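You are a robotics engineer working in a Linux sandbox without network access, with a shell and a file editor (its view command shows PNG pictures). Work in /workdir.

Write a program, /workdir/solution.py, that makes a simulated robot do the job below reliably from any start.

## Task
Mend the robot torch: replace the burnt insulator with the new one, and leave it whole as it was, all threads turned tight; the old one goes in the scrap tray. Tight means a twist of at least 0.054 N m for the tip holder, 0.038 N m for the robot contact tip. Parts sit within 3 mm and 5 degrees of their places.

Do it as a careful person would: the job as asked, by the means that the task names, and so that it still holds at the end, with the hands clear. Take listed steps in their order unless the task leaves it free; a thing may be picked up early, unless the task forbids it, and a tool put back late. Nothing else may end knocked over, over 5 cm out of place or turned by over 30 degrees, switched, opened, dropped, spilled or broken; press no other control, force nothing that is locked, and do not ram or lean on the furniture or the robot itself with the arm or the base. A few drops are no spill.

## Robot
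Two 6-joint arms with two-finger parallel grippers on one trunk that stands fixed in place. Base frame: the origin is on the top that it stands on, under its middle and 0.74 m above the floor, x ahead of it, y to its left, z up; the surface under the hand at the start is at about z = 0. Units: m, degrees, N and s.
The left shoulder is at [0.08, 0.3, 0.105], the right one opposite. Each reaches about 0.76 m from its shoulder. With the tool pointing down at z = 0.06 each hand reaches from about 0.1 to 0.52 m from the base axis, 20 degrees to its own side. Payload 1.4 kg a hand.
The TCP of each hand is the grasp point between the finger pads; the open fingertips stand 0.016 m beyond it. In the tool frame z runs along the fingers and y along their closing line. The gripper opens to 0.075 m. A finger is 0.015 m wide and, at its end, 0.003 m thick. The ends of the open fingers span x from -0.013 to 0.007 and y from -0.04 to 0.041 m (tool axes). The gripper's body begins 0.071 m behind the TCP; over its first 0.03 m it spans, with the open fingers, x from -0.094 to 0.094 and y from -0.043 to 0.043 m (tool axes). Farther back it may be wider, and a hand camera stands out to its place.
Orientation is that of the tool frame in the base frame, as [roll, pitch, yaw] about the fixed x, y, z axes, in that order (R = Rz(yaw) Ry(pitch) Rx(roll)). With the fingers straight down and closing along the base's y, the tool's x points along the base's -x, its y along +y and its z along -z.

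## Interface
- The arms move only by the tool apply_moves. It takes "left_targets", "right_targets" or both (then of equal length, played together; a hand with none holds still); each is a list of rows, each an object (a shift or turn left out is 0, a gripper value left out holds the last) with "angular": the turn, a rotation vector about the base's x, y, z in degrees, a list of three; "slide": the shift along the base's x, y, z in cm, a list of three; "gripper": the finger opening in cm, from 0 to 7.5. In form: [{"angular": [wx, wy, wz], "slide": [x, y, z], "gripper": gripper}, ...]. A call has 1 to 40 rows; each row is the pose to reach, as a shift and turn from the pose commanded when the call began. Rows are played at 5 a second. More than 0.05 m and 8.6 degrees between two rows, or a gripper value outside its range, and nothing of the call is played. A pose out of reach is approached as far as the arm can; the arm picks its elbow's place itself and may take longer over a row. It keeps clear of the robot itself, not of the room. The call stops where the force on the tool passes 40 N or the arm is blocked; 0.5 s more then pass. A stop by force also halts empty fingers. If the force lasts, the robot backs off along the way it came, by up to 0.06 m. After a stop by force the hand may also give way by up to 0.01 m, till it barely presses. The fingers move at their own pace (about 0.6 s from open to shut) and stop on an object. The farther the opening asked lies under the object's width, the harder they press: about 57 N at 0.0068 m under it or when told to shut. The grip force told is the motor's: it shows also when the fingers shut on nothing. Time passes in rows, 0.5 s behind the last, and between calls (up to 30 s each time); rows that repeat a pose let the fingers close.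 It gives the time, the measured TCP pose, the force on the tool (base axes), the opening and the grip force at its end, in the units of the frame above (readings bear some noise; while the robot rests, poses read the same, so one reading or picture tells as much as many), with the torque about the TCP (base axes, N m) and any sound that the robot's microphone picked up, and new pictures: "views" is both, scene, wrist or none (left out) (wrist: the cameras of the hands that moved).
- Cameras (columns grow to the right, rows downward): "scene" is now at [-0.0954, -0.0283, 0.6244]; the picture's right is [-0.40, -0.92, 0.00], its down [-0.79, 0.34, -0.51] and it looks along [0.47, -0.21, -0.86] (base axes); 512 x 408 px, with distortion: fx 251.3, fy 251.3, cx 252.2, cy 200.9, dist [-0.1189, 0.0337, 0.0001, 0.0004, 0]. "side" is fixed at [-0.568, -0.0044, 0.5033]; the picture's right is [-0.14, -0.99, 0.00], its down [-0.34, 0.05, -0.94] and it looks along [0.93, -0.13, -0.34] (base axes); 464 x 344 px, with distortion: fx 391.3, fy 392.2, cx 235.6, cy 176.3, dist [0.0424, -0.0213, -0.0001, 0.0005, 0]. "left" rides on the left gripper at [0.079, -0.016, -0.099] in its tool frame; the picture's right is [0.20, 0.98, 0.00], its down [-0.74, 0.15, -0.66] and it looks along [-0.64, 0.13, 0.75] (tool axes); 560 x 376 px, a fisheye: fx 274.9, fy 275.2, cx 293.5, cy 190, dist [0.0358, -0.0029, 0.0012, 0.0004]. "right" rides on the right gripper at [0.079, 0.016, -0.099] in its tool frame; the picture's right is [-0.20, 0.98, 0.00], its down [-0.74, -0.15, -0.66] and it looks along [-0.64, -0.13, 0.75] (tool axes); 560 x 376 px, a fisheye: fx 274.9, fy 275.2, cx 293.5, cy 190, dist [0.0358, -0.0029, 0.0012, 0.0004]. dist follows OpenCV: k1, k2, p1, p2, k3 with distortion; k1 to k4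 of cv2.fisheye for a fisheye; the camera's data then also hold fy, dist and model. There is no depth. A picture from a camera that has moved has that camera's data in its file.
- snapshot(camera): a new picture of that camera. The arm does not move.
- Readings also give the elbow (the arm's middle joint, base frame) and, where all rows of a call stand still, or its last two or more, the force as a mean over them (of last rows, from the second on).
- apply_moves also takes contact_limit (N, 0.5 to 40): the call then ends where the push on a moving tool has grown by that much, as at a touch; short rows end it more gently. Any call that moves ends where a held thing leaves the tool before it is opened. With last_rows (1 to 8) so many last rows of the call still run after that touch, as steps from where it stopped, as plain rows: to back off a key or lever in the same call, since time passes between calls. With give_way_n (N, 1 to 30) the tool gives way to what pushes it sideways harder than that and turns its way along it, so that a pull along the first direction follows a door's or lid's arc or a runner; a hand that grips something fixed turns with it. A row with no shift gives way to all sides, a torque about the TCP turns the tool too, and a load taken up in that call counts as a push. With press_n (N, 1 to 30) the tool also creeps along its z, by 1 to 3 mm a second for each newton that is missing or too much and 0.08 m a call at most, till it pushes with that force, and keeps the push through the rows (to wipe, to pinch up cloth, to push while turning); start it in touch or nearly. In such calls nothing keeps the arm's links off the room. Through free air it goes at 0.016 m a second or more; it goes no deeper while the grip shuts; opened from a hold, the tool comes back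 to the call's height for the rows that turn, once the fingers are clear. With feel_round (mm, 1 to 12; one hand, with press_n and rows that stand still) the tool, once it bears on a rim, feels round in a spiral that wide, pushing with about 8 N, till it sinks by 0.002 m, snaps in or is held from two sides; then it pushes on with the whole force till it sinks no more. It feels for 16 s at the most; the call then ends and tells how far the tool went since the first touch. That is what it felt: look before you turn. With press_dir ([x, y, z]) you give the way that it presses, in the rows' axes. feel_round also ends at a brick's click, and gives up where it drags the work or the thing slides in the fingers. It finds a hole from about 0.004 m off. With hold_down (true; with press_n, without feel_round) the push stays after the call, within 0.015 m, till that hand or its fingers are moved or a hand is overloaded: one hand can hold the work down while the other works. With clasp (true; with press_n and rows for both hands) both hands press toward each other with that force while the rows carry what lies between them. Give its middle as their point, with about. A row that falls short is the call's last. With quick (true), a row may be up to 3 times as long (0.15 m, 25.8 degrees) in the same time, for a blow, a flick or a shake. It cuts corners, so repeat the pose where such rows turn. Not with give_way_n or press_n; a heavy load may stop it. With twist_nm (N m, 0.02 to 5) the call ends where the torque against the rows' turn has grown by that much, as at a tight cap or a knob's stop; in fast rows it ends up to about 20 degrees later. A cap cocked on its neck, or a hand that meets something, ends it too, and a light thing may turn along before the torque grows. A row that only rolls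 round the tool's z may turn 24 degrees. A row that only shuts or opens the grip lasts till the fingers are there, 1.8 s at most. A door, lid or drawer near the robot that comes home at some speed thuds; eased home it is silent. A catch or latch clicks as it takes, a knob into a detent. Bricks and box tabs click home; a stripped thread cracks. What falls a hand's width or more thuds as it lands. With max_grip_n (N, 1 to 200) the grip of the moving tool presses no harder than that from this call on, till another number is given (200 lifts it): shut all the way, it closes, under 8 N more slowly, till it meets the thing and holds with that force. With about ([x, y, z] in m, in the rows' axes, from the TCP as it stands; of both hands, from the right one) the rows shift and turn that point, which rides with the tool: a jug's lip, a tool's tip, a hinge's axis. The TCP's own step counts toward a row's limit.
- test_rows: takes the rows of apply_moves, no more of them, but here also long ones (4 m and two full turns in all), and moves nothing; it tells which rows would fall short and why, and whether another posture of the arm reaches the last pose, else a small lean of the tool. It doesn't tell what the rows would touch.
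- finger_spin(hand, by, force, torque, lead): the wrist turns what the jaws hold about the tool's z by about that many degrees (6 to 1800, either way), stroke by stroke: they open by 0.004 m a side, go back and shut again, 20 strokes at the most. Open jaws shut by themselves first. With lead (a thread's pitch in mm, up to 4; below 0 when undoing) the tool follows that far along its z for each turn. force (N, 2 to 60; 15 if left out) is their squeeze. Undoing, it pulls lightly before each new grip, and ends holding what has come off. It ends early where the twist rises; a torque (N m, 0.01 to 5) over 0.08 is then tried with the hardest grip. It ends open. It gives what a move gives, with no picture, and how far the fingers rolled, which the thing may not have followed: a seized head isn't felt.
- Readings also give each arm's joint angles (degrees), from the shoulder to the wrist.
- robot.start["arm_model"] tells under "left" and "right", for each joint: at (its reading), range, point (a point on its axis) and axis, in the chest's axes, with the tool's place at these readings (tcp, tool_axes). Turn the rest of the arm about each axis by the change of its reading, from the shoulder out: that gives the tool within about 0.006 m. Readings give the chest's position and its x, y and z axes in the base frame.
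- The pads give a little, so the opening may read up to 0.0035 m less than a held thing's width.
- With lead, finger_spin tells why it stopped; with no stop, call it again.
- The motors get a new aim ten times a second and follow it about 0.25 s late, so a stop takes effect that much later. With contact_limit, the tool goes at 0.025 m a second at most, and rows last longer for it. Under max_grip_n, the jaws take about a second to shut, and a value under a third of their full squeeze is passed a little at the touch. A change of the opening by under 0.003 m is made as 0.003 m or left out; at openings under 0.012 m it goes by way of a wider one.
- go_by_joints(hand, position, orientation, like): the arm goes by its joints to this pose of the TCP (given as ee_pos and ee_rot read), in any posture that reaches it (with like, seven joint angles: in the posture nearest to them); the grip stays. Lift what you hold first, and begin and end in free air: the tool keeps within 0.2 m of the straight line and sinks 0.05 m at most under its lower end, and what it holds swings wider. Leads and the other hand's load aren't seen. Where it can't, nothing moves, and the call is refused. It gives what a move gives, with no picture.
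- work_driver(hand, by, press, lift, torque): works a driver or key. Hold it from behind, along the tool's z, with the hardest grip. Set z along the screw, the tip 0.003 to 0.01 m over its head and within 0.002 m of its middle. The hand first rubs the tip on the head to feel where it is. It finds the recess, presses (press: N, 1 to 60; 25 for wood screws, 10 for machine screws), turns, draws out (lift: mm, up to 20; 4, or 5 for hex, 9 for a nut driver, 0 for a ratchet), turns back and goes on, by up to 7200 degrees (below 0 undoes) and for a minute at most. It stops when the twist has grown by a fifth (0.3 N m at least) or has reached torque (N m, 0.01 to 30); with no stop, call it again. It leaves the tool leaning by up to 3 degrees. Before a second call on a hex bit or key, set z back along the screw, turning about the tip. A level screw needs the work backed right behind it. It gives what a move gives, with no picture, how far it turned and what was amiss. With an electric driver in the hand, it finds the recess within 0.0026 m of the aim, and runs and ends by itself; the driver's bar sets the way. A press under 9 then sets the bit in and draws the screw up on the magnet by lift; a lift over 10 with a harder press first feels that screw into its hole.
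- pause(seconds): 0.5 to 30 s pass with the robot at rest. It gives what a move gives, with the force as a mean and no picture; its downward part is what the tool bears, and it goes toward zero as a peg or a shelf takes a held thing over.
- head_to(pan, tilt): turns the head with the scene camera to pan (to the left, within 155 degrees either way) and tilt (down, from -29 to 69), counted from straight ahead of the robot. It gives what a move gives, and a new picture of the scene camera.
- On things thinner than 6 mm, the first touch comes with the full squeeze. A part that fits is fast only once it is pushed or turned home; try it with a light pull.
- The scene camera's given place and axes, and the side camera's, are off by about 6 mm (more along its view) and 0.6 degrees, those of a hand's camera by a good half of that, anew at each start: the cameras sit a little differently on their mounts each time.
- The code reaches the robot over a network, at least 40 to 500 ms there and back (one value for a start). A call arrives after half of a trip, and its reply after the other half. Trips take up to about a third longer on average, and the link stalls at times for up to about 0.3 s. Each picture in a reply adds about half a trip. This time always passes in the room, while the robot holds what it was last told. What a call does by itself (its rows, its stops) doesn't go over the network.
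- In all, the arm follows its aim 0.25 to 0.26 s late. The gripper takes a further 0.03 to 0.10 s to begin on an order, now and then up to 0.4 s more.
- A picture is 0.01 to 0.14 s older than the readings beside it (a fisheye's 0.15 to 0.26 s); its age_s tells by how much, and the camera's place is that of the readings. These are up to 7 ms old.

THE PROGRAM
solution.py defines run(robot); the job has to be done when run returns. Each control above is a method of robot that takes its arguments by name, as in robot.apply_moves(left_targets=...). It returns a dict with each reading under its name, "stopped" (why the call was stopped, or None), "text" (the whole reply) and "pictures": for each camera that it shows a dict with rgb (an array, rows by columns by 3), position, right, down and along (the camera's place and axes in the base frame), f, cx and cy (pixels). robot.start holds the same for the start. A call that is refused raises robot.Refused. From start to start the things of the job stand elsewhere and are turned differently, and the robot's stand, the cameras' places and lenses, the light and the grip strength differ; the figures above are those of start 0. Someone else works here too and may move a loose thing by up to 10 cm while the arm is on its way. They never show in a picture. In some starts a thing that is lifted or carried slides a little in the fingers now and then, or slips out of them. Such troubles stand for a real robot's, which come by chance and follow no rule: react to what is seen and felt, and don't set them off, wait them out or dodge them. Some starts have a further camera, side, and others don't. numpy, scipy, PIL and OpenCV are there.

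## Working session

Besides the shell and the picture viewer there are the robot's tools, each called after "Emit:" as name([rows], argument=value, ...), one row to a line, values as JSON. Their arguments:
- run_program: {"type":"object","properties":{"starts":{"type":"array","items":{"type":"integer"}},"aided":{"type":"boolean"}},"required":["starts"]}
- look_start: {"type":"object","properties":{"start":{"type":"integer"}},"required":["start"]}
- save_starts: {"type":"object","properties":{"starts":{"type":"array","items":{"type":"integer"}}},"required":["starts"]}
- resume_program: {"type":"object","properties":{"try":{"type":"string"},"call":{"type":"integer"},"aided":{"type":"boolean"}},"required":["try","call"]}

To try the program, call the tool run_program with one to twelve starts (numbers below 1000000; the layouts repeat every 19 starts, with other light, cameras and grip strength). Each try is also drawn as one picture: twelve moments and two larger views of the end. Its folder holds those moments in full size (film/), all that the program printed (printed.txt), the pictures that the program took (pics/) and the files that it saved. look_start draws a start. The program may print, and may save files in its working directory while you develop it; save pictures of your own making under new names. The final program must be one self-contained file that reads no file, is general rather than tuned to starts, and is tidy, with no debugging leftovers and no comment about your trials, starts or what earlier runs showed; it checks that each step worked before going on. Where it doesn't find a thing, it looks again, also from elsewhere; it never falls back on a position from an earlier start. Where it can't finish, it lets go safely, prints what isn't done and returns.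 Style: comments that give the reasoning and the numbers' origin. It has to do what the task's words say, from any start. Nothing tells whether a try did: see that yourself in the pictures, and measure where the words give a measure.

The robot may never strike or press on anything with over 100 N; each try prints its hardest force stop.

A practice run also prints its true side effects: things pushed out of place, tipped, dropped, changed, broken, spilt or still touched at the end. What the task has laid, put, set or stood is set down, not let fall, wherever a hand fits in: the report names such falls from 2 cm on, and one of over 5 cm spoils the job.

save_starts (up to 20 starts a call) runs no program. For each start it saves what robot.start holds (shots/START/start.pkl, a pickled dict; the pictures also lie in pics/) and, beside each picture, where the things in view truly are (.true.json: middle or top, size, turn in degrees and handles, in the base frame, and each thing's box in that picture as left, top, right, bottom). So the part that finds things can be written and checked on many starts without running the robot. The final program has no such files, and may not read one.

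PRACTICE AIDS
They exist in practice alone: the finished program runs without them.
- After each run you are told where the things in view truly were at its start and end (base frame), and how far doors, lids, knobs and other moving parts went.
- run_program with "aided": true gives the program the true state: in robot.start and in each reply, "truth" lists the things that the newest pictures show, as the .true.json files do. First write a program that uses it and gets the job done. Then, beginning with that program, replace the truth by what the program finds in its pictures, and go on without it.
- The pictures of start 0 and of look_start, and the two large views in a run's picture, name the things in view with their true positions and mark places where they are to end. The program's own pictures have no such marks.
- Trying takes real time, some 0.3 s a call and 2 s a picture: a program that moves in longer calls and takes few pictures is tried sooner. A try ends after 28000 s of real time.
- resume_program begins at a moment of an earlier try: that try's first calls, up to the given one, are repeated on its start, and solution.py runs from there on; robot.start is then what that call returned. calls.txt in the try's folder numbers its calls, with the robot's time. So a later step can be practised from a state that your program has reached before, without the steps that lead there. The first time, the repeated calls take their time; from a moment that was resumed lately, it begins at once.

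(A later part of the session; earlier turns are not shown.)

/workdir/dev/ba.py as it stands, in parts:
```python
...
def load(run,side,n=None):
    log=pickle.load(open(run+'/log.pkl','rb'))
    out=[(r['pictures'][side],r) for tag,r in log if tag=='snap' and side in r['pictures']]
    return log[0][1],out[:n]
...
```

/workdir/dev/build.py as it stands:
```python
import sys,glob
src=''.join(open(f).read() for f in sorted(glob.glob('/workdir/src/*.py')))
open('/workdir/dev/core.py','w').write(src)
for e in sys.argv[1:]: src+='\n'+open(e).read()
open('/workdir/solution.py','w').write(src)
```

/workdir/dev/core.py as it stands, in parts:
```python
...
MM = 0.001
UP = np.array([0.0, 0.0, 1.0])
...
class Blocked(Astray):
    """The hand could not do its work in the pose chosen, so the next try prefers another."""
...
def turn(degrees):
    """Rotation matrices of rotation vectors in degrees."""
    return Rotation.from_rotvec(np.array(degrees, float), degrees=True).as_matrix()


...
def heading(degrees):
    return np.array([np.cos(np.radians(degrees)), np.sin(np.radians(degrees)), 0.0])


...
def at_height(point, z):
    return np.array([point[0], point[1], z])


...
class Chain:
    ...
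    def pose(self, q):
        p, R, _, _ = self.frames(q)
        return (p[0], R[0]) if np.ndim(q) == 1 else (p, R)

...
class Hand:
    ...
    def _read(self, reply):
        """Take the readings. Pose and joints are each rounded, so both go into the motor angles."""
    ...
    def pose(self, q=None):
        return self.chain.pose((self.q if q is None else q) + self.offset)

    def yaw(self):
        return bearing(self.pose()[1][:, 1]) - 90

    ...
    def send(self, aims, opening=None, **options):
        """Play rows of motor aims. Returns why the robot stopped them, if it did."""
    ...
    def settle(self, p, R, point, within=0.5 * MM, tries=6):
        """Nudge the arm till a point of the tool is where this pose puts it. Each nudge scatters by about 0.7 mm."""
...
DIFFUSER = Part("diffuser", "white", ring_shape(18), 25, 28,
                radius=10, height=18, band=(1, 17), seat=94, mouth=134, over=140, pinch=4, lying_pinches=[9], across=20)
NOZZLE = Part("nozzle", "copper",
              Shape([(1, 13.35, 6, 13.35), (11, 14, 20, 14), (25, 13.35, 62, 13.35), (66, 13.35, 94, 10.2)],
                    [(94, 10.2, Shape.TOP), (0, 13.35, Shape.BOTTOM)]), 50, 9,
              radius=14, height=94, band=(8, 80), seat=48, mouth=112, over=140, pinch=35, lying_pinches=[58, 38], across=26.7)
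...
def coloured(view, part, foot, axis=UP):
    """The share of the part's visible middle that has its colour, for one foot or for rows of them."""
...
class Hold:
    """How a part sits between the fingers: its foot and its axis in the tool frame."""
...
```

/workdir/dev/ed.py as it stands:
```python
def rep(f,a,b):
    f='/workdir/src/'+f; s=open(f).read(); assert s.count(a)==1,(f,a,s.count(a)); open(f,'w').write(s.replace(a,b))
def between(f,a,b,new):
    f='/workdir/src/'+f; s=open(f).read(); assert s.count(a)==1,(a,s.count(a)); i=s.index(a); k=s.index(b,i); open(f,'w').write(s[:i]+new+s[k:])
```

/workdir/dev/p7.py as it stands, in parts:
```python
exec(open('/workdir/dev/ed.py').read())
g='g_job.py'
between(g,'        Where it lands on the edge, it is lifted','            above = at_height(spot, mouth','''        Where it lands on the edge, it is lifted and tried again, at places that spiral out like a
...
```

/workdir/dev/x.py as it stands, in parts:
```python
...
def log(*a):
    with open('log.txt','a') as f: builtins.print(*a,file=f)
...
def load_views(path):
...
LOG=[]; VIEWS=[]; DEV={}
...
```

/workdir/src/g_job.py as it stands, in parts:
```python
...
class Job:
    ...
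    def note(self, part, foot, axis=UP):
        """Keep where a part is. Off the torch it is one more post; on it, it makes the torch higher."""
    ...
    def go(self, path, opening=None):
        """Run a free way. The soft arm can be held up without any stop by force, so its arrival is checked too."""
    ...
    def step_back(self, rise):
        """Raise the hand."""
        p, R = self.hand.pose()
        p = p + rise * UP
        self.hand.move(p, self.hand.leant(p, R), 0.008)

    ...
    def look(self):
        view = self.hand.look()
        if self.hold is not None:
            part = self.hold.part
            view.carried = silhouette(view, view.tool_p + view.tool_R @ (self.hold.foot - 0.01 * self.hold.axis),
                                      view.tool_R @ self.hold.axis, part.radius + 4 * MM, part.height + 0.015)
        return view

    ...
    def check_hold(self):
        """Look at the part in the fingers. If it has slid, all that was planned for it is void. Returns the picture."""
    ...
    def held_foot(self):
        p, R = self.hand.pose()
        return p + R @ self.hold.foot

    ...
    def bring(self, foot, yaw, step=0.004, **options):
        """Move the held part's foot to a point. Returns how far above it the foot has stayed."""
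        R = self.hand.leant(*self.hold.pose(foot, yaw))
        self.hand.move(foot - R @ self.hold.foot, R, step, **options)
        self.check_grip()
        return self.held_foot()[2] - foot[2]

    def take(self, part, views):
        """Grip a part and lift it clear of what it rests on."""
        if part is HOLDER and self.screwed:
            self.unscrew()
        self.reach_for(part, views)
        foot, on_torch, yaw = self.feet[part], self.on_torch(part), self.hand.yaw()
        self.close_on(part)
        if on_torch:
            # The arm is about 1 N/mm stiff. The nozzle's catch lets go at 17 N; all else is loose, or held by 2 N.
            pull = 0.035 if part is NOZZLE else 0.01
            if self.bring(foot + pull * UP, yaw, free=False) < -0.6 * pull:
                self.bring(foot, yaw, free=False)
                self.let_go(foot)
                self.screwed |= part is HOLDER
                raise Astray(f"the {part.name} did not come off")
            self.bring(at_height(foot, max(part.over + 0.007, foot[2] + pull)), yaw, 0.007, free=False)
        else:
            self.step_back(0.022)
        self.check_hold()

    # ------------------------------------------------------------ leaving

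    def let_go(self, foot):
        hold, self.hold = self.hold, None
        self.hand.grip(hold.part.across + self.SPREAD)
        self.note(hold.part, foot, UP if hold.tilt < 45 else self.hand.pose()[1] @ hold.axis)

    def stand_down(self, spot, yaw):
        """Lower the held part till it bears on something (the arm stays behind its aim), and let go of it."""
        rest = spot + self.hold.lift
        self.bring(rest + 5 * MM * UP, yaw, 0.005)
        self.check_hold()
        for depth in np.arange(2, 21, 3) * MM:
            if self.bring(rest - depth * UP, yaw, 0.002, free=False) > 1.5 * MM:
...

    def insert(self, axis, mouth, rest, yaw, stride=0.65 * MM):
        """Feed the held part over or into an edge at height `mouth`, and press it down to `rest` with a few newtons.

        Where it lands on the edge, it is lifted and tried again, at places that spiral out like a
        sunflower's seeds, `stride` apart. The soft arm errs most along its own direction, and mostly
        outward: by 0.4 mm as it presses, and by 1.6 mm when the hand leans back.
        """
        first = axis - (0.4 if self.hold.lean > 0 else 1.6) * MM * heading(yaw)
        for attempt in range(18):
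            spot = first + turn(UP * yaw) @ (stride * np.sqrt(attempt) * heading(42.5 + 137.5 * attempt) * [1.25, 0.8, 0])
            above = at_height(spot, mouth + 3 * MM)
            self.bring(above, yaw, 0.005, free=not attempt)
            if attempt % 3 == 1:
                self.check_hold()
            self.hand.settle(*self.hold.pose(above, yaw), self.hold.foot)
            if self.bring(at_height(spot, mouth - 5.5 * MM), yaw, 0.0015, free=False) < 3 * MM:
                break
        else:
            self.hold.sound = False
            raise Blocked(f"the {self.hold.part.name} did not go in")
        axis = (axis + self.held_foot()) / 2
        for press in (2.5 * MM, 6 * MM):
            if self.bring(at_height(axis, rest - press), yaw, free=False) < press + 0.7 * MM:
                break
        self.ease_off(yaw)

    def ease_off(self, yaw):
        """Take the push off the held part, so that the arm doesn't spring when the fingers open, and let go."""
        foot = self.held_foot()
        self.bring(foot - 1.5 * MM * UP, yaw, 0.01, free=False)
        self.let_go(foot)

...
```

View /workdir/pics/a.png

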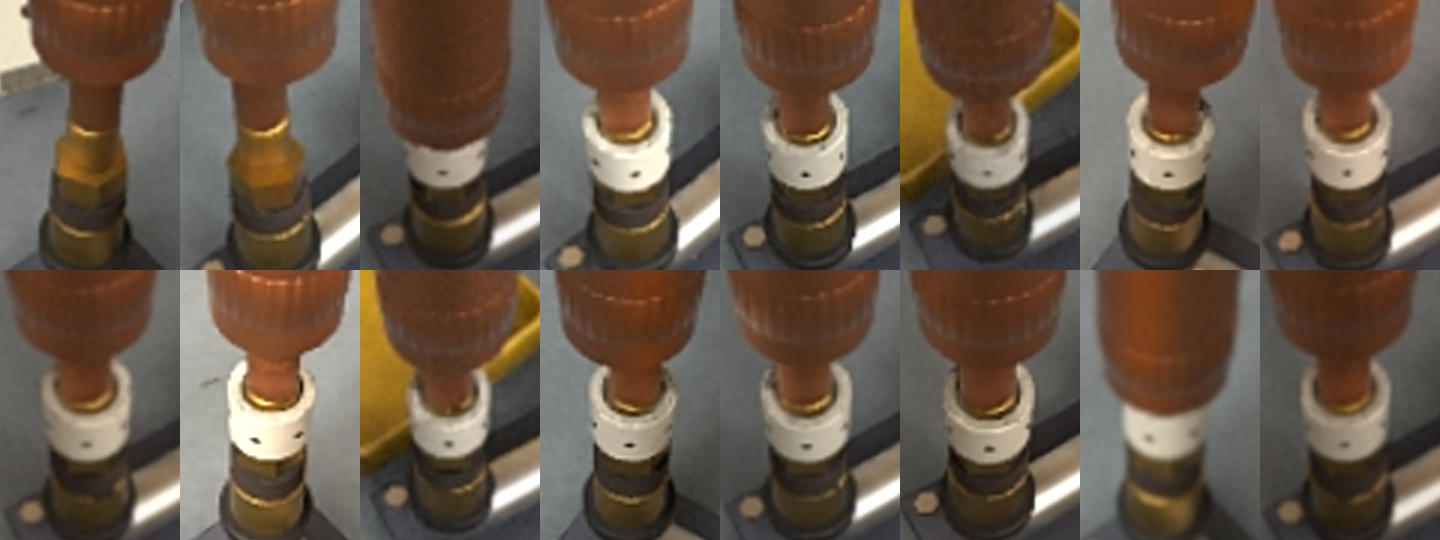

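```bash
cd /workdir; cat dev/ed.py; cat > dev/p8.py <<'E'
exec(open('/workdir/dev/ed.py').read())
G='g_job.py'
rep(G,'''            self.bring(at_height(foot, max(part.over + 0.007, foot[2] + pull)), yaw, 0.007, free=False)
        else:
            self.step_back(0.022)
        self.check_hold()
''','''            self.bring(at_height(foot, max(part.over + 0.007, foot[2] + pull)), yaw, 0.007, free=False)
            if part is NOZZLE:
                self.leave_diffuser(yaw)
        else:
            self.step_back(0.022)
        self.check_hold()

    def leave_diffuser(self, yaw):
        """The diffuser can wedge in the nozzle and come away with it. Lowering the nozzle again puts it back."""
        for _ in range(4):
            # In its place it shows over 0.75 of its colour; the bare neck shows under 0.1.
            if coloured(self.look(), DIFFUSER, at_height(self.torch, DIFFUSER.seat)) > 0.3:
                return
            self.check_hold()
            axis = self.feed(self.torch, DIFFUSER.seat, yaw)
            self.bring(at_height(axis, NOZZLE.seat + 6 * MM), yaw, free=False, contact_limit=12)
            self.bring(at_height(axis, NOZZLE.over + 0.007), yaw, free=False)
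''')
between(G,'    def insert(self, axis','    def ease_off(self, yaw):','''    def feed(self, axis, mouth, yaw, stride=0.65 * MM):
        """Feed the held part over or into an edge at height `mouth`. Returns where the axis has proved to be.

        Where it lands on the edge, it is lifted and tried again, at places that spiral out like a
        sunflower's seeds, `stride` apart. The soft arm errs most along its own direction, and mostly
        outward: by 0.4 mm as it presses, and by 1.6 mm when the hand leans back.
        """
        first = axis - (0.4 if self.hold.lean > 0 else 1.6) * MM * heading(yaw)
        for attempt in range(18):
            spot = first + turn(UP * yaw) @ (stride * np.sqrt(attempt) * heading(42.5 + 137.5 * attempt) * [1.25, 0.8, 0])
            above = at_height(spot, mouth + 3 * MM)
            self.bring(above, yaw, 0.005, free=not attempt)
            if attempt % 3 == 1:
                self.check_hold()
            self.hand.settle(*self.hold.pose(above, yaw), self.hold.foot)
            if self.bring(at_height(spot, mouth - 5.5 * MM), yaw, 0.0015, free=False) < 3 * MM:
                return (axis + self.held_foot()) / 2
        self.hold.sound = False
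        raise Blocked(f"the {self.hold.part.name} did not go in")

    def insert(self, axis, mouth, rest, yaw, stride=0.65 * MM):
        """Feed the held part in, press it down to `rest` with a few newtons, and let go."""
        axis = self.feed(axis, mouth, yaw, stride)
        for press in (2.5 * MM, 6 * MM):
            if self.bring(at_height(axis, rest - press), yaw, free=False) < press + 0.7 * MM:
                break
        self.ease_off(yaw)

''')
E
python3 dev/p8.py; cat > dev/e9.py <<'E'
def _exp(j,part,leave):
    d='/workdir/runs/'+DEV['resume']; n=DEV['call']
    e=[e for e in pickle.load(open(d+'/send.pkl','rb')) if e['n']==n][0]
    h=j.hand; h._read(j.robot.start); h.aim,h.sag=e['aim'],e['sag']; j.robot.n=n
    v=[v for v in load_views(d+'/all.views') if v.n==n][0]
    j.hold=Hold(NOZZLE,v.held[2],v.held[3]); j.note(NOZZLE,None); DEV['axis']=j.torch
    k=len(LOG)
    try: j.leave_diffuser(h.yaw())
    finally:
        for e in LOG[k:]: log(e['n'],e['p']*1000,e['F'],e['stop'])
        log([(t['name'],t.get('centre'),t.get('tilt')) for t in j.robot.last.get('truth',[]) if 'diff' in t['name'] or 'nozzle' in t['name']])
Job.shift=_exp
Job.withdraw=lambda j:None
E
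echo "DEV.update(resume='029_start10', first=1, last=2, call=36)" > dev/e9a.py; python3 dev/build.py dev/x.py dev/e9a.py dev/e9.py
```

```text
def rep(f,a,b):
    f='/workdir/src/'+f; s=open(f).read(); assert s.count(a)==1,(f,a,s.count(a)); open(f,'w').write(s.replace(a,b))
def between(f,a,b,new):
    f='/workdir/src/'+f; s=open(f).read(); assert s.count(a)==1,(a,s.count(a)); i=s.index(a); k=s.index(b,i); open(f,'w').write(s[:i]+new+s[k:])
```

Emit:
resume_program(try="029_start10", call=36, aided=true)

```text
start 10: the program ran to its end; ended at 96 s after 11 calls; force stops 0; side effects: rt nozzle is still touched; picture: runs/031_start10/film.png
truly, at the start (base frame, m): new insulator middle [0.267, -0.253, 0.006], turned -152.0 degrees; robot contact tip middle [0.334, -0.217, 0.123], turned -45.0 degrees; long gas nozzle middle [0.334, -0.217, 0.095], turned -45.0 degrees; scrap top [0.54, -0.396, 0.004], turned -30.0 degrees; magnifying glass middle [0.239, 0.395, 0.009], turned -20.0 degrees; scrap tray middle [0.54, -0.396, 0.013], turned -30.0 degrees; leaflet middle [0.621, -0.15, 0.133], turned -33.0 degrees; parts block middle [0.143, -0.082, 0.009], turned -32.0 degrees
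truly, at the end (base frame, m): new insulator middle [0.267, -0.253, 0.006], turned -152.0 degrees; gas diffuser middle [0.334, -0.217, 0.103], turned -44.0 degrees; tip holder middle [0.334, -0.217, 0.093], turned -45.0 degrees; robot contact tip middle [0.334, -0.217, 0.123], turned -45.0 degrees; long gas nozzle middle [0.334, -0.219, 0.193], turned -44.0 degrees; burnt insulator middle [0.334, -0.217, 0.076], turned -45.0 degrees; scrap top [0.54, -0.396, 0.004], turned -30.0 degrees; magnifying glass middle [0.239, 0.395, 0.009], turned -20.0 degrees; parts block middle [0.143, -0.082, 0.009], turned -32.0 degrees; leaflet middle [0.621, -0.15, 0.133], turned -33.0 degrees; scrap tray middle [0.54, -0.396, 0.013], turned -30.0 degrees
The torch is mended.
```

```bash
cd /workdir; cat runs/031_start10/log.txt | cut -c1-200; echo "DEV.update(resume='024_start6', first=1, last=2, call=34)" > dev/e9a.py; python3 dev/build.py dev/x.py dev/e9a.py dev/e9.py
```

```text
1 take off the nozzle (call 27, real 0s)
  [38|74s] hold nozzle d=[ 0.03 -0.07 -0.34] a=[ 0.11 -0.23] s=0.91 *[0.334, -0.22, 0.19] y-45.0 t1
37 [ 331.76 -211.91  194.67] [-0.5 -1.  -1.8] None
38 [ 331.86 -211.87  194.66] [ 0.   0.7 -3.7] None
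39 [ 331.78 -211.19  146.72] [ 2.   0.4 -0.2] None
40 [ 332.18 -210.71  146.74] [-2.  -0.7 -2.6] None
41 [ 332.68 -210.14  147.  ] [-2.1 -0.7 -2.7] None
42 [ 331.89 -211.    146.89] [ 1.3 -0.3 -1.2] None
43 [ 332.34 -210.37  147.66] [-0.1  1.3 -1.8] None
44 [ 333.25 -210.73  141.23] [0.9 0.2 0. ] None
45 [ 332.95 -210.84  110.17] [ 0.2 -0.6  0.8] None
46 [ 332.24 -211.25  197.43] [-1.2 -1.2 -3.7] None
47 [ 332.29 -211.22  197.56] [-2.2 -0.5 -3. ] None
[('gas diffuser', [0.334, -0.217, 0.103], 0), ('long gas nozzle', [0.334, -0.219, 0.193], 0)]
>>> The torch is mended.
end real 41s cpu 1s mem 180MB
```

Emit:
resume_program(try="024_start6", call=34, aided=true)

```text
start 6: the program ran to its end; ended at 93 s after 10 calls; force stops 0; side effects: rt nozzle is still touched; picture: runs/032_start6/film.png
truly, at the start (base frame, m): new insulator middle [0.409, 0.187, 0.006], turned -14.0 degrees; robot contact tip middle [0.384, 0.267, 0.123], turned -135.0 degrees; long gas nozzle middle [0.384, 0.267, 0.095], turned -135.0 degrees; scrap top [0.206, 0.085, 0.004], turned -147.0 degrees; scrap tray middle [0.206, 0.085, 0.013], turned -147.0 degrees; parts block middle [0.524, 0.314, 0.009], turned -153.0 degrees; leaflet middle [0.676, 0.115, 0.133], turned -123.0 degrees
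truly, at the end (base frame, m): new insulator middle [0.409, 0.187, 0.006], turned -14.0 degrees; gas diffuser middle [0.384, 0.267, 0.103], turned -135.0 degrees; tip holder middle [0.384, 0.267, 0.093], turned -135.0 degrees; robot contact tip middle [0.384, 0.267, 0.123], turned -135.0 degrees; long gas nozzle middle [0.384, 0.266, 0.195], turned -135.0 degrees; burnt insulator middle [0.383, 0.267, 0.076], turned -135.0 degrees; scrap top [0.206, 0.085, 0.004], turned -147.0 degrees; parts block middle [0.524, 0.314, 0.009], turned -153.0 degrees; scrap tray middle [0.206, 0.085, 0.013], turned -147.0 degrees; leaflet middle [0.676, 0.115, 0.133], turned -123.0 degrees
The torch is mended.
```

```bash
cd /workdir; cat runs/032_start6/log.txt | cut -c1-200
```

```text
1 take off the nozzle (call 27, real 0s)
  [36|73s] hold nozzle d=[-0.12 -0.13 -1.  ] a=[-0.11 -1.19] s=0.91 *[0.383, 0.267, 0.192] y-135.0 t1
35 [382.44 264.52 195.54] [-2.2  0.6 -2.5] None
36 [382.44 264.52 195.54] [-1.3 -0.3 -2.2] None
37 [382.88 263.68 145.28] [ 0.4 -0.3 -1.3] None
38 [383.02 263.3  145.79] [ 2.3 -0.2 -1.5] None
39 [383.42 263.31 146.5 ] [ 0.6  0.2 -2. ] None
40 [383.49 263.27 148.06] [ 2.4  0.5 -0.4] None
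41 [383.03 263.5  139.73] [ 0.7  0.2 -0.8] None
42 [383.64 263.65 110.52] [-1.1 -0.1  0.9] None
43 [382.93 263.37 198.85] [-0.2  0.5 -1.5] None
44 [382.93 263.38 198.85] [-0.5  0.1 -3. ] None
[('gas diffuser', [0.384, 0.267, 0.103], 0), ('long gas nozzle', [0.384, 0.266, 0.195], 0)]
>>> The torch is mended.
end real 42s cpu 1s mem 113MB
```

```bash
cd /workdir; cat dev/drop.py dev/e7.py; grep -n -A14 "^5 fit" runs/029_start2/log.txt | cut -c1-200; grep -E "seat|twist|pecks|Trying|DROP|offset" runs/029_start16/log.txt | cut -c1-230
```

```text
# dev test: let parts fall on purpose, at a random place of a carry, to practise the recovery
_go=Job.go
def _dropping_go(j,path,opening=None):
    if 'rng' not in DEV:
        DEV['rng']=np.random.default_rng(int(abs(j.robot.start['pictures']['scene']['f'])*1000)+DEV.get('seed',0))
        DEV['drops']=set(DEV['rng'].choice(DEV.get('among',[1,2,3,4,5,6,8,9]),DEV.get('count',3),replace=False))
    if j.hold is not None and DEV['stage'] in DEV['drops']:
        DEV['drops'].discard(DEV['stage']); k=1+int(DEV['rng'].random()*(len(path)-1))
        j.hand.follow(path[:k]); log(f"  TEST DROP {j.hold.part.name} from {j.held_foot()*1000}")
        j.hand.grip(j.hand.width+0.008); j.hand.grip(0.0); j.check_grip()
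    return _go(j,path,opening)
Job.go=_dropping_go
DEV.update(count=3,seed=2)
30:5 fit the new insulator (call 136, real 434s)
31-  [140|302s] inspect new insulator at [ 187.46 -189.14    6.  ] -> foot [ 187.31 -189.1     0.  ] axis [-0. -0.  1.] share 0.92 *[0.194, -0.192, 0.006] y143.0 t0
32-  [145|318s] grip new insulator w=18.7 lean 6.0 tilt 0 yaw -90 at [ 187.19 -189.5     0.34]
33-  [147|321s] hold new insulator d=[-0.61 -0.08  0.97] a=[-0.12 -2.14] s=0.77 *[0.196, -0.191, 0.03] y144.0 t0
34-  TEST DROP new insulator from [ 291.95 -177.82  106.05]
35->>> Trying again: the new insulator left the fingers.
36-  [152|330s] seat new insulator dz=3.2 share 0.20 *[0.297, -0.18, 0.085] y-134.0 t29
37-  [154|335s] inspect new insulator at [ 292.2  -177.88    6.  ] -> no *[0.297, -0.18, 0.085] y-134.0 t29
38-  [159|344s] inspect new insulator at [ 292.2  -177.88    6.  ] -> no *[0.297, -0.18, 0.085] y-134.0 t29
39-Traceback (most recent call last):
40-  File "solution.py", line 2062, in h
41-  File "solution.py", line 2054, in g
42-  File "solution.py", line 1900, in shift
43-  File "solution.py", line 1397, in locate
44-  File "solution.py", line 1385, in search
  [27|42s] offset [-0.   -0.04 -0.67  4.58  0.56  2.21] mount [-2.06 -1.21  6.73  0.31 -0.66 -0.09] torch [386.73 262.96   0.  ] [0.384, 0.267, 0.095] cloud 133
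  TEST DROP tip holder from [371.35 124.8   75.68]
>>> Trying again: the tip holder left the fingers.
>>> Trying again: the tip holder is not standing.
  TEST DROP burnt insulator from [213.2  103.44 106.74]
>>> Trying again: the burnt insulator left the fingers.
  [250|513s] pecks 6: (-0.6 0.1 5.5) (-0.4 0.0 5.5) (-0.0 -0.0 5.7) (-0.7 0.8 5.5) (-0.1 -0.8 5.5) (1.9 -0.1 0.9) dz=0.1
  [252|515s] seat new insulator dz=2.6 share 0.72 *[0.384, 0.267, 0.076] y27.0 t0
  TEST DROP tip holder from [410.67 260.47 102.51]
>>> Trying again: the tip holder left the fingers.
  [268|542s] seat tip holder dz=7.2 share 0.00 *[0.435, 0.278, 0.008] y-37.0 t94
>>> Trying again: the tip holder is not standing.
>>> Trying again: the tip holder is not standing.
  [375|737s] pecks 6: (-0.2 0.3 5.8) (-1.5 -0.2 5.6) (0.4 0.1 5.9) (-0.1 1.0 5.9) (-1.1 -1.1 5.8) (3.3 -0.1 1.0) dz=0.1
  [377|739s] seat tip holder dz=6.4 share 0.72 *[0.384, 0.267, 0.097] y-126.0 t0
  [423|850s] twist False lags [1.2 1.2 1.3 1.3 1.2 1.4 1.  1.2]
  [441|894s] twist True lags [0.3 1.5 1.2 1.4 1.8 2.3 2.9 0.4]
  [444|898s] seat tip holder dz=2.8 share 0.76 *[0.384, 0.267, 0.093] y-126.0 t0
  [450|908s] twist True lags [0.2 0.2 0.6 0.1 0.1 0.  1.4 0.1]
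>>> Trying again: the diffuser needs a better hold.
  [494|992s] pecks 1: (0.4 -0.4 1.2) dz=0.9
  [496|995s] seat diffuser dz=3.1 share 0.42 *[0.384, 0.267, 0.103] y-5.0 t0
  [520|1038s] pecks 1: (-0.9 -0.9 -1.1) dz=6.1
  [533|1059s] seat nozzle dz=3.0 share 0.89 *[0.384, 0.267, 0.095] y-136.0 t0
```

```bash
cd /workdir; for d in runs/02[6-9]_start*; do echo -n "$(basename $d) "; grep -E "offset" $d/log.txt | sed -E 's/.*mount \[([^]]*)\].*/\1/' | awk '{printf "m %5.1f %5.1f %5.1f | ", $1,$2,$3}'; grep " seat " $d/log.txt | grep -v "share 0.[012]" | sed -E 's/.*seat (new|tip|burnt)? ?([a-z]).*dz=([-0-9.]*) share.*/\2\3/' | tr '\n' ' '; echo; done
```

```text
026_start1 m   0.4   1.5   2.5 | i-1.8 h3.4 h-0.8 d2.2 n0.8 
026_start11 m   0.8   0.6  -2.5 | i0.8 h1.8 h0.1 d0.1 n-1.0 
026_start14 m  -4.2  -3.2   0.2 | i-3.6 h3.2 h-0.3 d-0.1 
026_start15 m  -1.2   1.2   3.1 | i-3.7 h2.4 h0.0 d-73.6 
026_start16 m  -2.1  -1.2   6.7 | i0.2 h4.7 h1.8 d2.2 n3.3 
026_start18 m   2.5   5.5   0.0 | i-2.4 h1.9 h-0.0 d-0.5 n-0.3 
026_start2 m -10.0   2.5   3.9 | i-2.9 h3.3 h0.1 d-0.4 n-0.6 
026_start3 m   2.8  -1.8  -2.0 | i0.0 h3.7 h-0.0 d-0.1 n0.4 
026_start5 m   1.6   2.4  -3.7 | i-2.3 h1.1 h-0.1 d1.7 n0.2 
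026_start6 m   2.9   0.8  -1.1 | i-2.2 h4.0 h-0.1 d0.1 n1.8 
026_start7 m   0.1   0.0  -4.0 | i-1.5 
026_start9 m   2.4  -3.8  -1.2 | 
027_start0 m   2.8   3.9  -3.1 | i-1.9 h1.8 h1.6 d0.7 n-1.1 
027_start1 m   0.3   1.5   2.5 | i-2.6 h3.7 h-0.4 d0.4 n0.6 
027_start12 m  -2.0  -1.2   4.0 | i-2.9 
027_start13 m  -1.1  -2.5  -1.1 | i-2.7 h2.1 h0.0 d0.2 n0.3 
027_start15 m  -1.1   1.2   3.1 | i-1.7 h2.2 h-0.3 d0.7 n-0.0 
027_start17 m   2.4   2.8  -4.5 | i2.3 h4.2 h0.3 d-0.2 n0.9 
027_start3 m   2.7  -1.9  -2.0 | i-2.5 h3.6 h0.1 d0.4 n0.3 
027_start4 m   3.5   0.9  -7.4 | i-2.3 h1.8 h-0.2 d1.0 n-0.4 
027_start6 m   2.9   1.0  -1.1 | i-2.2 h3.8 h0.3 d0.8 n0.1 
027_start7 m   0.2   0.0  -4.0 | i0.2 h4.0 h0.3 d1.4 n0.6 
027_start8 m  -0.4  -1.9   2.0 | i0.9 h0.9 h-0.2 d-0.7 n0.3 
027_start9 m   2.4  -3.7  -1.2 | 
028_start19002 m  -1.2  -0.2  -2.1 | i-2.9 h3.7 h1.0 d-0.2 n-0.8 
028_start19708 m   1.1  -2.5  -0.2 | i-2.4 h1.4 h0.0 d-0.2 n-0.7 
028_start20416 m  -3.5   2.1   2.5 | i1.0 h3.2 h-0.2 d0.5 n0.9 
028_start21120 m  -2.0   1.6   5.0 | i-0.4 h1.6 h-0.1 d0.1 n0.3 
028_start21826 m  -4.3   1.0   2.2 | i-1.8 h3.8 h0.3 d-0.1 n0.8 
028_start22531 m  -0.5  -1.9   6.4 | i-2.5 h1.6 h-0.2 d0.5 n0.2 
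028_start23236 m  -3.0   0.8   0.9 | i-1.5 h2.3 h0.2 d0.2 n-0.0 
028_start23921 m   2.8   1.6  -4.1 | i-2.5 h1.9 h0.3 d0.3 n-0.5 
028_start24625 m   3.2  -2.8  -2.8 | i-3.1 h3.4 h-0.7 d1.3 n0.2 
028_start25330 m  -0.9  -2.1  -1.2 | i-3.7 h3.2 h0.1 d-0.6 n0.3 
028_start26043 m   6.6   0.4  -5.1 | i1.2 h1.5 h-0.2 d0.5 n-0.8 
028_start26750 m  -1.3  -0.4  -1.6 | i1.9 h3.4 h-0.6 d-0.4 n-0.6 
029_start10 m   4.0  -1.8   3.5 | 
029_start1016 m  -3.5  -0.4   2.5 | i0.3 h2.2 h0.1 d0.7 n0.7 
029_start1029 m  -8.4  -1.8   3.3 | i0.1 h3.9 h-0.0 d0.6 n1.4 
029_start11 m   0.8   0.5  -2.5 | i0.4 h3.6 h-0.1 d-0.2 n-0.5 
029_start12 m  -1.9  -1.3   4.1 | i-0.1 h3.6 h-0.6 d0.7 n0.3 
029_start14 m  -4.3  -3.2   0.1 | i-1.0 h3.3 h-0.3 d-0.3 n0.2 
029_start16 m  -2.1  -1.2   6.7 | i2.6 h6.4 h2.8 d3.1 n3.0 
029_start18 m   2.4   5.6   0.0 | i-0.3 i-0.4 h3.8 h0.3 d0.3 n0.3 
029_start2 m -10.0   2.4   3.9 | 
029_start2041 m  -0.8   0.6  -1.1 | i1.5 h3.8 h-0.2 d-2.1 d0.5 n0.2 
029_start5 m   1.6   2.5  -3.7 | 
029_start9 m   2.4  -3.8  -1.3 | i-2.2 h1.7 h-0.0 d1.1 n0.1 
```

```bash
cd /workdir; cat src/c_calib.py
```

```text
# ---------------------------------------------------------------- calibration

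# A finger's outline as the hand's camera sees it, in mm: tool x, y beyond half the opening, tool z.
# Corners 0-2 run up its outer edge, 3-5 up its inner one; triangulated from pictures at several openings.
FINGER = np.array([[5.73, 2.89, 14.83], [5.79, 7.56, -11.74], [5.99, 22.27, -47.61],
                   [5.22, 0.49, 16.71], [-6.54, -0.38, 14.19], [-54.07, 2.40, -38.47]]) * MM
FINGER_EDGES = [(0, 1, 8), (1, 2, 14), (4, 3, 3), (5, 4, 20), (3, 0, 1)]  # from, to, samples
# The hull of a finger with the rail behind it, a little generous, for masking it in pictures.
FINGER_HULL = np.array([[6.5, 0, 17], [6.5, 3.5, 17], [-7.5, 0, 17], [-7.5, 3.5, 17], [7, 0, -55], [7, 27, -55],
                        [-68, 0, -55], [-68, 27, -55], [-68, 0, -75], [0, 0, -75], [0, 30, -75]]) * MM


def finger_outline(hand, view, mount):
    """Pixels along both fingers' outlines, and their outward normals."""
    points, ahead = [], []
    for side in (-1, 1):
        corners = FINGER * [1, side, 1] + [0, side * view.width / 2, 0]
        for a, b, count in FINGER_EDGES:
            points.append(np.linspace(corners[a], corners[b], count + 2)[1:-1])
            ahead.append(points[-1] + side * 1e-3 * (corners[b] - corners[a]))
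    at, axes = hand.camera(mount)
    pixels, further = (view.lens((np.vstack(x) - at) @ axes) for x in (points, ahead))
    along = unit(further - pixels)
    return pixels, np.c_[along[:, 1], -along[:, 0]]


def gripper_mask(view, at, axes, grow, hull=FINGER_HULL):
    """True where the hand itself hides the view of a camera with this place and these axes in the tool frame."""
    mask = np.zeros(view.rgb.shape[:2], np.uint8)
    rail = np.array([[x, y, z] for x in (-0.085, 0.0) for y in np.linspace(-0.055, 0.055, 7) for z in (-0.058, -0.1)])
    for body in [hull * [1, s, 1] + [0, s * view.width / 2, 0] for s in (-1, 1)] + [rail]:
        pixels = view.lens((body - at) @ axes)
        cv2.fillConvexPoly(mask, cv2.convexHull(np.round(pixels).astype(np.int32)), 1)
    return cv2.dilate(mask, np.ones((2 * grow + 1, 2 * grow + 1))) > 0


def grey_of(view):
    return cv2.GaussianBlur(view.rgb.astype(np.float32).mean(2), (0, 0), 0.7)


def guess_mount(hand, views):
    """The camera's shift on its mount, by trying all within 10 mm: dark fingers on a lighter ground."""
    shifts = np.stack(np.meshgrid(*[np.arange(-10, 10.1, 0.8)] * 3), -1).reshape(-1, 3)
    score = np.zeros(len(shifts))
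    for view in views:
        level = np.log(grey_of(view) + 8)
        gx, gy = cv2.Sobel(level, cv2.CV_32F, 1, 0) / 8, cv2.Sobel(level, cv2.CV_32F, 0, 1) / 8
        normals = finger_outline(hand, view, np.zeros(6))[1]
        pixels, J = slopes(lambda s: finger_outline(hand, view, np.r_[s, 0, 0, 0])[0], np.zeros(3), 1.0)
        u, v = np.round(pixels + np.einsum("ndk,ck->cnd", J, shifts)).astype(int).transpose(2, 0, 1)
        u, v = np.clip(u, 0, level.shape[1] - 1), np.clip(v, 0, level.shape[0] - 1)
        score += np.clip(gx[v, u] * normals[:, 0] + gy[v, u] * normals[:, 1], -0.02, 0.1).mean(1)
    return np.r_[shifts[score.argmax()], 0, 0, 0]


def finger_edges(hand, view, mount, reach):
    """The fingers' edges as found near their expected place: pixels, normals, and which are sound."""
    pixels, normals = finger_outline(hand, view, mount)
    offsets = np.arange(-reach - 2, reach + 2.01, 0.25)
    profile = sample(grey_of(view), pixels[:, None] + offsets[:, None] * normals[:, None])
    shift, rise = peak(4 * gaussian_filter1d(profile, 2, axis=1, order=1)[:, 8:-8], offsets[8:-8])
    return pixels + shift[:, None] * normals, normals, (rise > 2) & (np.abs(shift) < reach - 0.2)


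def match_features(hand, views):
    """Points of the room seen in three or more views: (view, point, pixel) of each sighting, and the points."""
    sift = cv2.SIFT_create(1200, contrastThreshold=0.015, enable_precise_upscale=True)
    found = []
    for view in views:
        grey = view.rgb.astype(np.float32).mean(2)
        grey = np.clip(grey * 230 / np.percentile(grey, 98), 0, 255).astype(np.uint8)
        grid = np.dstack(np.meshgrid(np.arange(grey.shape[1]), np.arange(grey.shape[0])))
        free = view.shows(grid, 4) & ~gripper_mask(view, *hand.camera(), 6)
        keys, descriptors = sift.detectAndCompute(grey, free.astype(np.uint8))
        pixels = np.array([k.pt for k in keys]).reshape(-1, 2)
        found.append((pixels, view.local_rays(pixels), descriptors))
    parent = {}

    def root(key):
        while parent.setdefault(key, key) != key:
            key = parent[key]
        return key

    for i, j in itertools.combinations(range(len(views)), 2):
        if min(len(found[i][0]), len(found[j][0])) < 15:
            continue
        pairs = np.array([(m.queryIdx, m.trainIdx) for m, second in
                          cv2.BFMatcher().knnMatch(found[i][2], found[j][2], k=2)
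                          if m.distance < 0.75 * second.distance]).reshape(-1, 2).astype(int)
        a, b = found[i][1][pairs[:, 0]], found[j][1][pairs[:, 1]]
        # First by the poses as read (good to some degrees), then by the pair's own epipolar geometry.
        across = unit(np.cross(views[j].p - views[i].p, a @ views[i].R.T))
        near = np.abs((across * (b @ views[j].R.T)).sum(1)) < 0.15
        pairs, a, b = pairs[near], a[near], b[near]
        if len(pairs) < 15:
            continue
        E, agree = cv2.findEssentialMat(a[:, :2] / a[:, 2:], b[:, :2] / b[:, 2:], np.eye(3), cv2.USAC_MAGSAC,
                                        0.999, 0.003)
        if E is not None and agree.sum() >= 12:
            for m, n in pairs[agree[:, 0] > 0]:
                parent[root((i, m))] = root((j, n))
    tracks = {}
    for key in list(parent):
        tracks.setdefault(root(key), []).append(key)
    sightings, points = [], []
    for track in tracks.values():
        if len(track) < 3 or len({i for i, _ in track}) < len(track):
            continue
        eyes = np.array([views[i].p for i, _ in track])
        rays = np.array([views[i].R @ found[i][1][k] for i, k in track])
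        across = np.eye(3) - rays[:, :, None] * rays[:, None, :]
        point = eyes[0] + rays[0]  # far away, where the rays are all but parallel
        if np.linalg.eigvalsh(across.sum(0))[0] > 2e-3:
            point = np.linalg.solve(across.sum(0), np.einsum("nij,nj->i", across, eyes))
        if ((point - eyes) * rays).sum(1).min() > 0.04:
            sightings += [(i, len(points), *found[i][0][k]) for i, k in track]
            points.append(point)
    sightings = np.array(sightings).reshape(-1, 4)
    return sightings[:, 0].astype(int), sightings[:, 1].astype(int), sightings[:, 2:], np.array(points)


def calibrate(hand, views):
    """Find the joints' offsets and the camera's mount by a bundle adjustment over the views.

    The room's features tie the camera to the joints, the fingers' outlines tie it to the tool.
    Each view's joints may differ a little from the model (play and sag). Returns the points
    of the room.
    """
    hand.mount = guess_mount(hand, [v for v in views if v.width > 0.04][:4])
    for view in views:
        hand.place(view)
    seen_in, which, seen_at, points = match_features(hand, views)
    if len(points) < 25:
        raise Trouble("the hand's camera found too little to calibrate the arm on")
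    n = len(views)
    joints = np.array([v.q for v in views])
    spread = np.r_[[0.01, 0.6, 0.6, 2.0, 2.0, 3.0], [3.5] * 3, [0.3] * 3, [0.06, 0.03, 0.03, 0.05, 0.07, 0.05] * n]
    x = np.r_[hand.offset, hand.mount, np.zeros(6 * n)]
    noise = 0.4  # px

    def misses(x, points):
        p, R = hand.chain.pose(joints + x[:6] + x[12:].reshape(n, 6))
        at, axes = hand.camera(x[6:12])
        local = np.einsum("nji,nj->ni", (R @ axes)[seen_in], points[which] - (p + R @ at)[seen_in])
        return views[0].lens(local) - seen_at

    for round_ in range(16):
        tolerance = max(0.7, 12 * 0.6 ** round_)
        miss = misses(x, points)
        weight = (1 / np.sqrt(1 + (miss ** 2).sum(1) / tolerance ** 2) / noise)[:, None, None]
        shared = np.stack([misses(x + 1e-4 * e, points) - miss for e in np.eye(len(x))[:12]], -1) / 1e-4 * weight
        Jx = np.zeros((len(miss), 2, len(x)))
        Jx[:, :, :12] = shared
        for k in range(6):
            Jx[np.arange(len(miss)), :, 12 + 6 * seen_in + k] = shared[:, :, k]
        Jp = np.stack([misses(x, points + 1e-6 * e) - miss for e in np.eye(3)], -1) / 1e-6 * weight
        miss = miss * weight[:, 0]
        flat = Jx.reshape(-1, len(x))
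        H, g = flat.T @ flat + np.diag(spread ** -2.0), flat.T @ miss.ravel() + x / spread ** 2
        # The outline's errors are mostly the model's, the same in every view, so the views share one weight.
        fingers = [v for v in views if v.width > 0.04]
        for view in fingers:
            edge, normals, sound = finger_edges(hand, view, x[6:12], 4 if round_ < 3 else 2)
            off, J = slopes(lambda m: ((finger_outline(hand, view, m)[0] - edge) * normals).sum(1), x[6:12], 1e-3)
            w = sound / (1 + (off / (2.0 if round_ < 3 else 0.5)) ** 2) / (0.3 ** 2 * len(fingers))
            H[6:12, 6:12] += J.T @ (J * w[:, None])
            g[6:12] += J.T @ (off * w)
        # The points are eliminated (Schur complement), each lightly held where it is.
        V = np.tile(np.eye(3), (len(points), 1, 1)) * 100.0
        W, gp = np.zeros((len(points), 3, len(x))), np.zeros((len(points), 3))
        np.add.at(V, which, Jp.transpose(0, 2, 1) @ Jp)
        np.add.at(W, which, Jp.transpose(0, 2, 1) @ Jx)
        np.add.at(gp, which, np.einsum("nki,nk->ni", Jp, miss))
        Vi = np.linalg.inv(V)
        VW = Vi @ W
        S = H - W.reshape(-1, len(x)).T @ VW.reshape(-1, len(x))
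        step = -np.linalg.solve(S, g - np.einsum("nia,ni->a", VW, gp))
        x += step
        points = points - np.einsum("nij,nj->ni", Vi, gp) - VW @ step
    hand.offset, hand.mount = x[:6], x[6:12]
    for view, own in zip(views, x[12:].reshape(n, 6)):
        view.q = view.q + own
        hand.place(view)
    error = np.linalg.norm(misses(x, points), axis=1)
    return points[np.bincount(which, error < 1.0, len(points)) >= 3]
```

```bash
cd /workdir; cat runs/02[6-9]_*/log.txt | grep -o "heard: [a-z ,]*" | sort | uniq -c; for d in runs/028_* runs/029_start16 runs/026_start16; do sed -n '/^9 push/,$p' $d/log.txt | grep -E "heard|pecks|seat|let go" | sed -E 's/^ *!?\[[0-9|s]*\]//; s/\*.*//' | tr '\n' '|' | cut -c1-250; echo; done
```

```text
     48 heard: pop
     39 heard: snap
     45 heard: thud
      1 heard: thud, thud
 let go at [ 303.83 -180.34   54.51] r=0.26| pecks 1: (-1.5 0.2 -0.8) dz=6.5| t=676.3 ['heard: snap']| let go at [ 304.96 -179.2    46.94] r=0.27| seat nozzle dz=-0.8 share 0.76|

 let go at [405.23 284.29   0.  ] r=0.35| let go at [307.64 191.    53.44] r=0.28| pecks 1: (-0.6 0.1 0.7) dz=5.4| t=683.4 ['heard: snap']| let go at [309.11 190.1   46.4 ] r=0.28| seat nozzle dz=-0.7 share 0.87|

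 let go at [ 355.   -214.86   54.37] r=0.29| pecks 1: (-0.6 -0.2 -0.2) dz=6.4| t=694.9 ['heard: snap']| let go at [ 357.16 -213.73   47.22] r=0.30| seat nozzle dz=0.9 share 0.85|

 let go at [ 298.1  -177.66   53.95] r=0.27| pecks 1: (-0.7 0.3 0.8) dz=5.9| t=630.1 ['heard: snap']| let go at [ 299.67 -176.88   46.93] r=0.27| seat nozzle dz=0.3 share 0.83|

 let go at [379.65 263.21  54.4 ] r=0.33| pecks 1: (1.4 -0.2 1.4) dz=6.4| t=619.2 ['heard: snap']| let go at [380.38 263.27  47.01] r=0.33| seat nozzle dz=0.8 share 0.92|

 let go at [390.63 272.63  53.77] r=0.31| pecks 1: (-0.7 -0.1 0.7) dz=5.8| t=632.1 ['heard: snap']| let go at [392.64 271.85  45.61] r=0.31| seat nozzle dz=0.2 share 0.86|

 let go at [ 328.06 -225.04   53.77] r=0.28| pecks 1: (-1.4 0.1 -0.6) dz=5.8| t=641.1 ['heard: snap']| let go at [ 330.06 -224.03   46.19] r=0.28| seat nozzle dz=-0.0 share 0.72|

 let go at [ 298.5  -178.53   53.56] r=0.26| pecks 1: (-0.6 0.3 0.1) dz=5.6| t=639.5 ['heard: snap']| let go at [ 300.19 -177.17   46.19] r=0.26| seat nozzle dz=-0.5 share 0.86|

 let go at [373.62 261.52  54.49] r=0.33| pecks 1: (-1.3 -0.0 -0.1) dz=6.5| t=657.1 ['heard: snap']| let go at [375.13 260.06  47.28] r=0.33| seat nozzle dz=0.2 share 0.92|

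 let go at [383.88 273.4   54.59] r=0.33| pecks 1: (-0.1 -0.3 0.5) dz=6.6| t=769.3 ['heard: snap']| let go at [384.85 273.01  47.15] r=0.33| seat nozzle dz=0.3 share 0.93|

 let go at [ 224.2  -111.5    54.24] r=0.25| pecks 1: (-0.8 0.0 -0.3) dz=6.2| t=698.7 ['heard: snap']| let go at [ 224.62 -109.98   47.21] r=0.25| seat nozzle dz=-0.8 share 0.91|

 let go at [ 333.51 -208.5    54.33] r=0.30| pecks 1: (-0.4 0.0 0.5) dz=6.3| t=691.9 ['heard: snap']| let go at [ 334.96 -207.75   47.51] r=0.30| seat nozzle dz=-0.6 share 0.87|

 let go at [388.24 262.87  54.1 ] r=0.31| pecks 1: (-0.9 -0.9 -1.1) dz=6.1| t=1054.8 ['heard: snap']| let go at [389.84 262.64  45.87] r=0.31| seat nozzle dz=3.0 share 0.89 |

 t=696.4 ['heard: thud']| let go at [390.64 262.82  55.73] r=0.31| pecks 1: (0.9 0.2 2.4) dz=7.7| t=760.5 ['heard: snap']| let go at [388.57 262.21  47.5 ] r=0.31| seat nozzle dz=3.3 share 0.87 |
```

```bash
cd /workdir; sed -n 1,65p src/a_geom.py; sed -n 160,232p src/a_geom.py; grep -n -i -B1 -A2 warn runs/029_start5/printed.txt | head
```

```text
import copy
import itertools

import cv2
import numpy as np
from scipy.ndimage import binary_erosion, distance_transform_edt, gaussian_filter1d, map_coordinates
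from scipy.spatial import cKDTree
from scipy.spatial.transform import Rotation

MM = 0.001
UP = np.array([0.0, 0.0, 1.0])


class Trouble(Exception):
    """A step did not work out; the message says which."""


class Astray(Trouble):
    """A part is not where it should be, in the fingers or on its place. The step can be tried again."""


class Blocked(Astray):
    """The hand could not do its work in the pose chosen, so the next try prefers another."""


# ---------------------------------------------------------------- geometry

def turn(degrees):
    """Rotation matrices of rotation vectors in degrees."""
    return Rotation.from_rotvec(np.array(degrees, float), degrees=True).as_matrix()


def turn_of(matrix):
    return Rotation.from_matrix(matrix).as_rotvec(degrees=True)


def unit(v):
    v = np.asarray(v, float)
    return v / (np.linalg.norm(v, axis=-1, keepdims=True) + 1e-12)


def norm(v):
    return float(np.linalg.norm(v))


def heading(degrees):
    return np.array([np.cos(np.radians(degrees)), np.sin(np.radians(degrees)), 0.0])


def bearing(v):
    return float(np.degrees(np.arctan2(v[1], v[0])))


def angle_between(a, b):
    return float(np.degrees(np.arccos(np.clip(unit(a) @ unit(b), -1, 1))))


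def wrap(degrees):
    return (degrees + 180.0) % 360.0 - 180.0


def at_height(point, z):
    return np.array([point[0], point[1], z])


        return 1 + s * (k[0] + s * (k[1] + s * (k[2] + s * k[3])))

    def _bend(self, xy):
        k1, k2, p1, p2, k3 = self.dist
        x, y = xy[..., 0], xy[..., 1]
        s = x * x + y * y
        radial = 1 + s * (k1 + s * (k2 + s * k3))
        return np.stack([x * radial + 2 * p1 * x * y + p2 * (s + 2 * x * x),
                         y * radial + 2 * p2 * x * y + p1 * (s + 2 * y * y)], -1)

    def lens(self, local):
        """Pixels of points given in the camera's axes."""
        if self.fisheye:
            r = np.hypot(local[..., 0], local[..., 1]) + 1e-12
            angle = np.arctan2(r, local[..., 2])
            return self.centre + self.focal * local[..., :2] * (angle * self._spread(angle) / r)[..., None]
        return self.centre + self.focal * self._bend(local[..., :2] / np.maximum(local[..., 2:], 1e-3))

    def pixels(self, points):
        return self.lens((np.asarray(points, float) - self.p) @ self.R)

    def local_rays(self, pixels):
        seen = (np.asarray(pixels, float) - self.centre) / self.focal
        if self.fisheye:
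            r = np.linalg.norm(seen, axis=-1, keepdims=True) + 1e-12
            angle = r
            for _ in range(8):
                angle = r / self._spread(angle)
            return np.concatenate([seen * np.sin(angle) / r, np.cos(angle)], -1)
        xy = seen
        for _ in range(20):
            xy = xy + seen - self._bend(xy)
        return unit(np.concatenate([xy, np.ones_like(xy[..., :1])], -1))

    def rays(self, pixels):
        return self.local_rays(pixels) @ self.R.T

    def on_plane(self, pixels, z):
        """Where the rays of these pixels meet the level z."""
        rays = self.rays(pixels)
        return self.p + rays * (z - self.p[2]) / np.minimum(rays[..., 2:], -1e-3)

    def shows(self, pixels, margin=3):
        """Inside the picture and, in a fisheye, inside its image circle (about 290 px across from the middle)."""
        h, w = self.rgb.shape[:2]
        u, v = pixels[..., 0], pixels[..., 1]
        inside = (u >= margin) & (v >= margin) & (u < w - margin) & (v < h - margin)
        if self.fisheye:
            inside &= np.linalg.norm((pixels - self.centre) / self.focal, axis=-1) < 1.05
        return inside


def sample(image, pixels):
    """Bilinear values of a float image at an array of pixels; colour images give a last axis."""
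    where = [pixels[..., 1], pixels[..., 0]]
    if image.ndim == 2:
        return map_coordinates(image, where, order=1, mode="nearest")
    return np.stack([map_coordinates(image[..., c], where, order=1, mode="nearest")
                     for c in range(image.shape[2])], -1)


def peak(values, offsets):
    """Place (refined by a parabola) and height of each row's maximum."""
    k = np.clip(values.argmax(1), 1, len(offsets) - 2)
    a, b, c = (values[np.arange(len(k)), k + d] for d in (-1, 0, 1))
    shift = np.clip(0.5 * (a - c) / np.minimum(a - 2 * b + c, -1e-9), -1, 1)
    return offsets[k] + shift * (offsets[1] - offsets[0]), b


def slopes(function, x, step):
    """Value and Jacobian of a vector function by forward differences."""
    value = function(x)
    return value, np.stack([(function(x + step * e) - value) / step for e in np.eye(len(x))], -1)
3-Trying again: the tip holder left the fingers.
4:solution.py:918: RuntimeWarning: invalid value encountered in cast
5-  cv2.fillConvexPoly(mask, cv2.convexHull(np.round(view.pixels(points)).astype(np.int32)), 1)
6-Stopped: the tip holder was not found. Not done: unscrew the tip holder; put the burnt insulator in the tray; fit the new insulator; screw in the tip holder; tighten the contact tip; fit the diffuser; push on the nozzle.
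```

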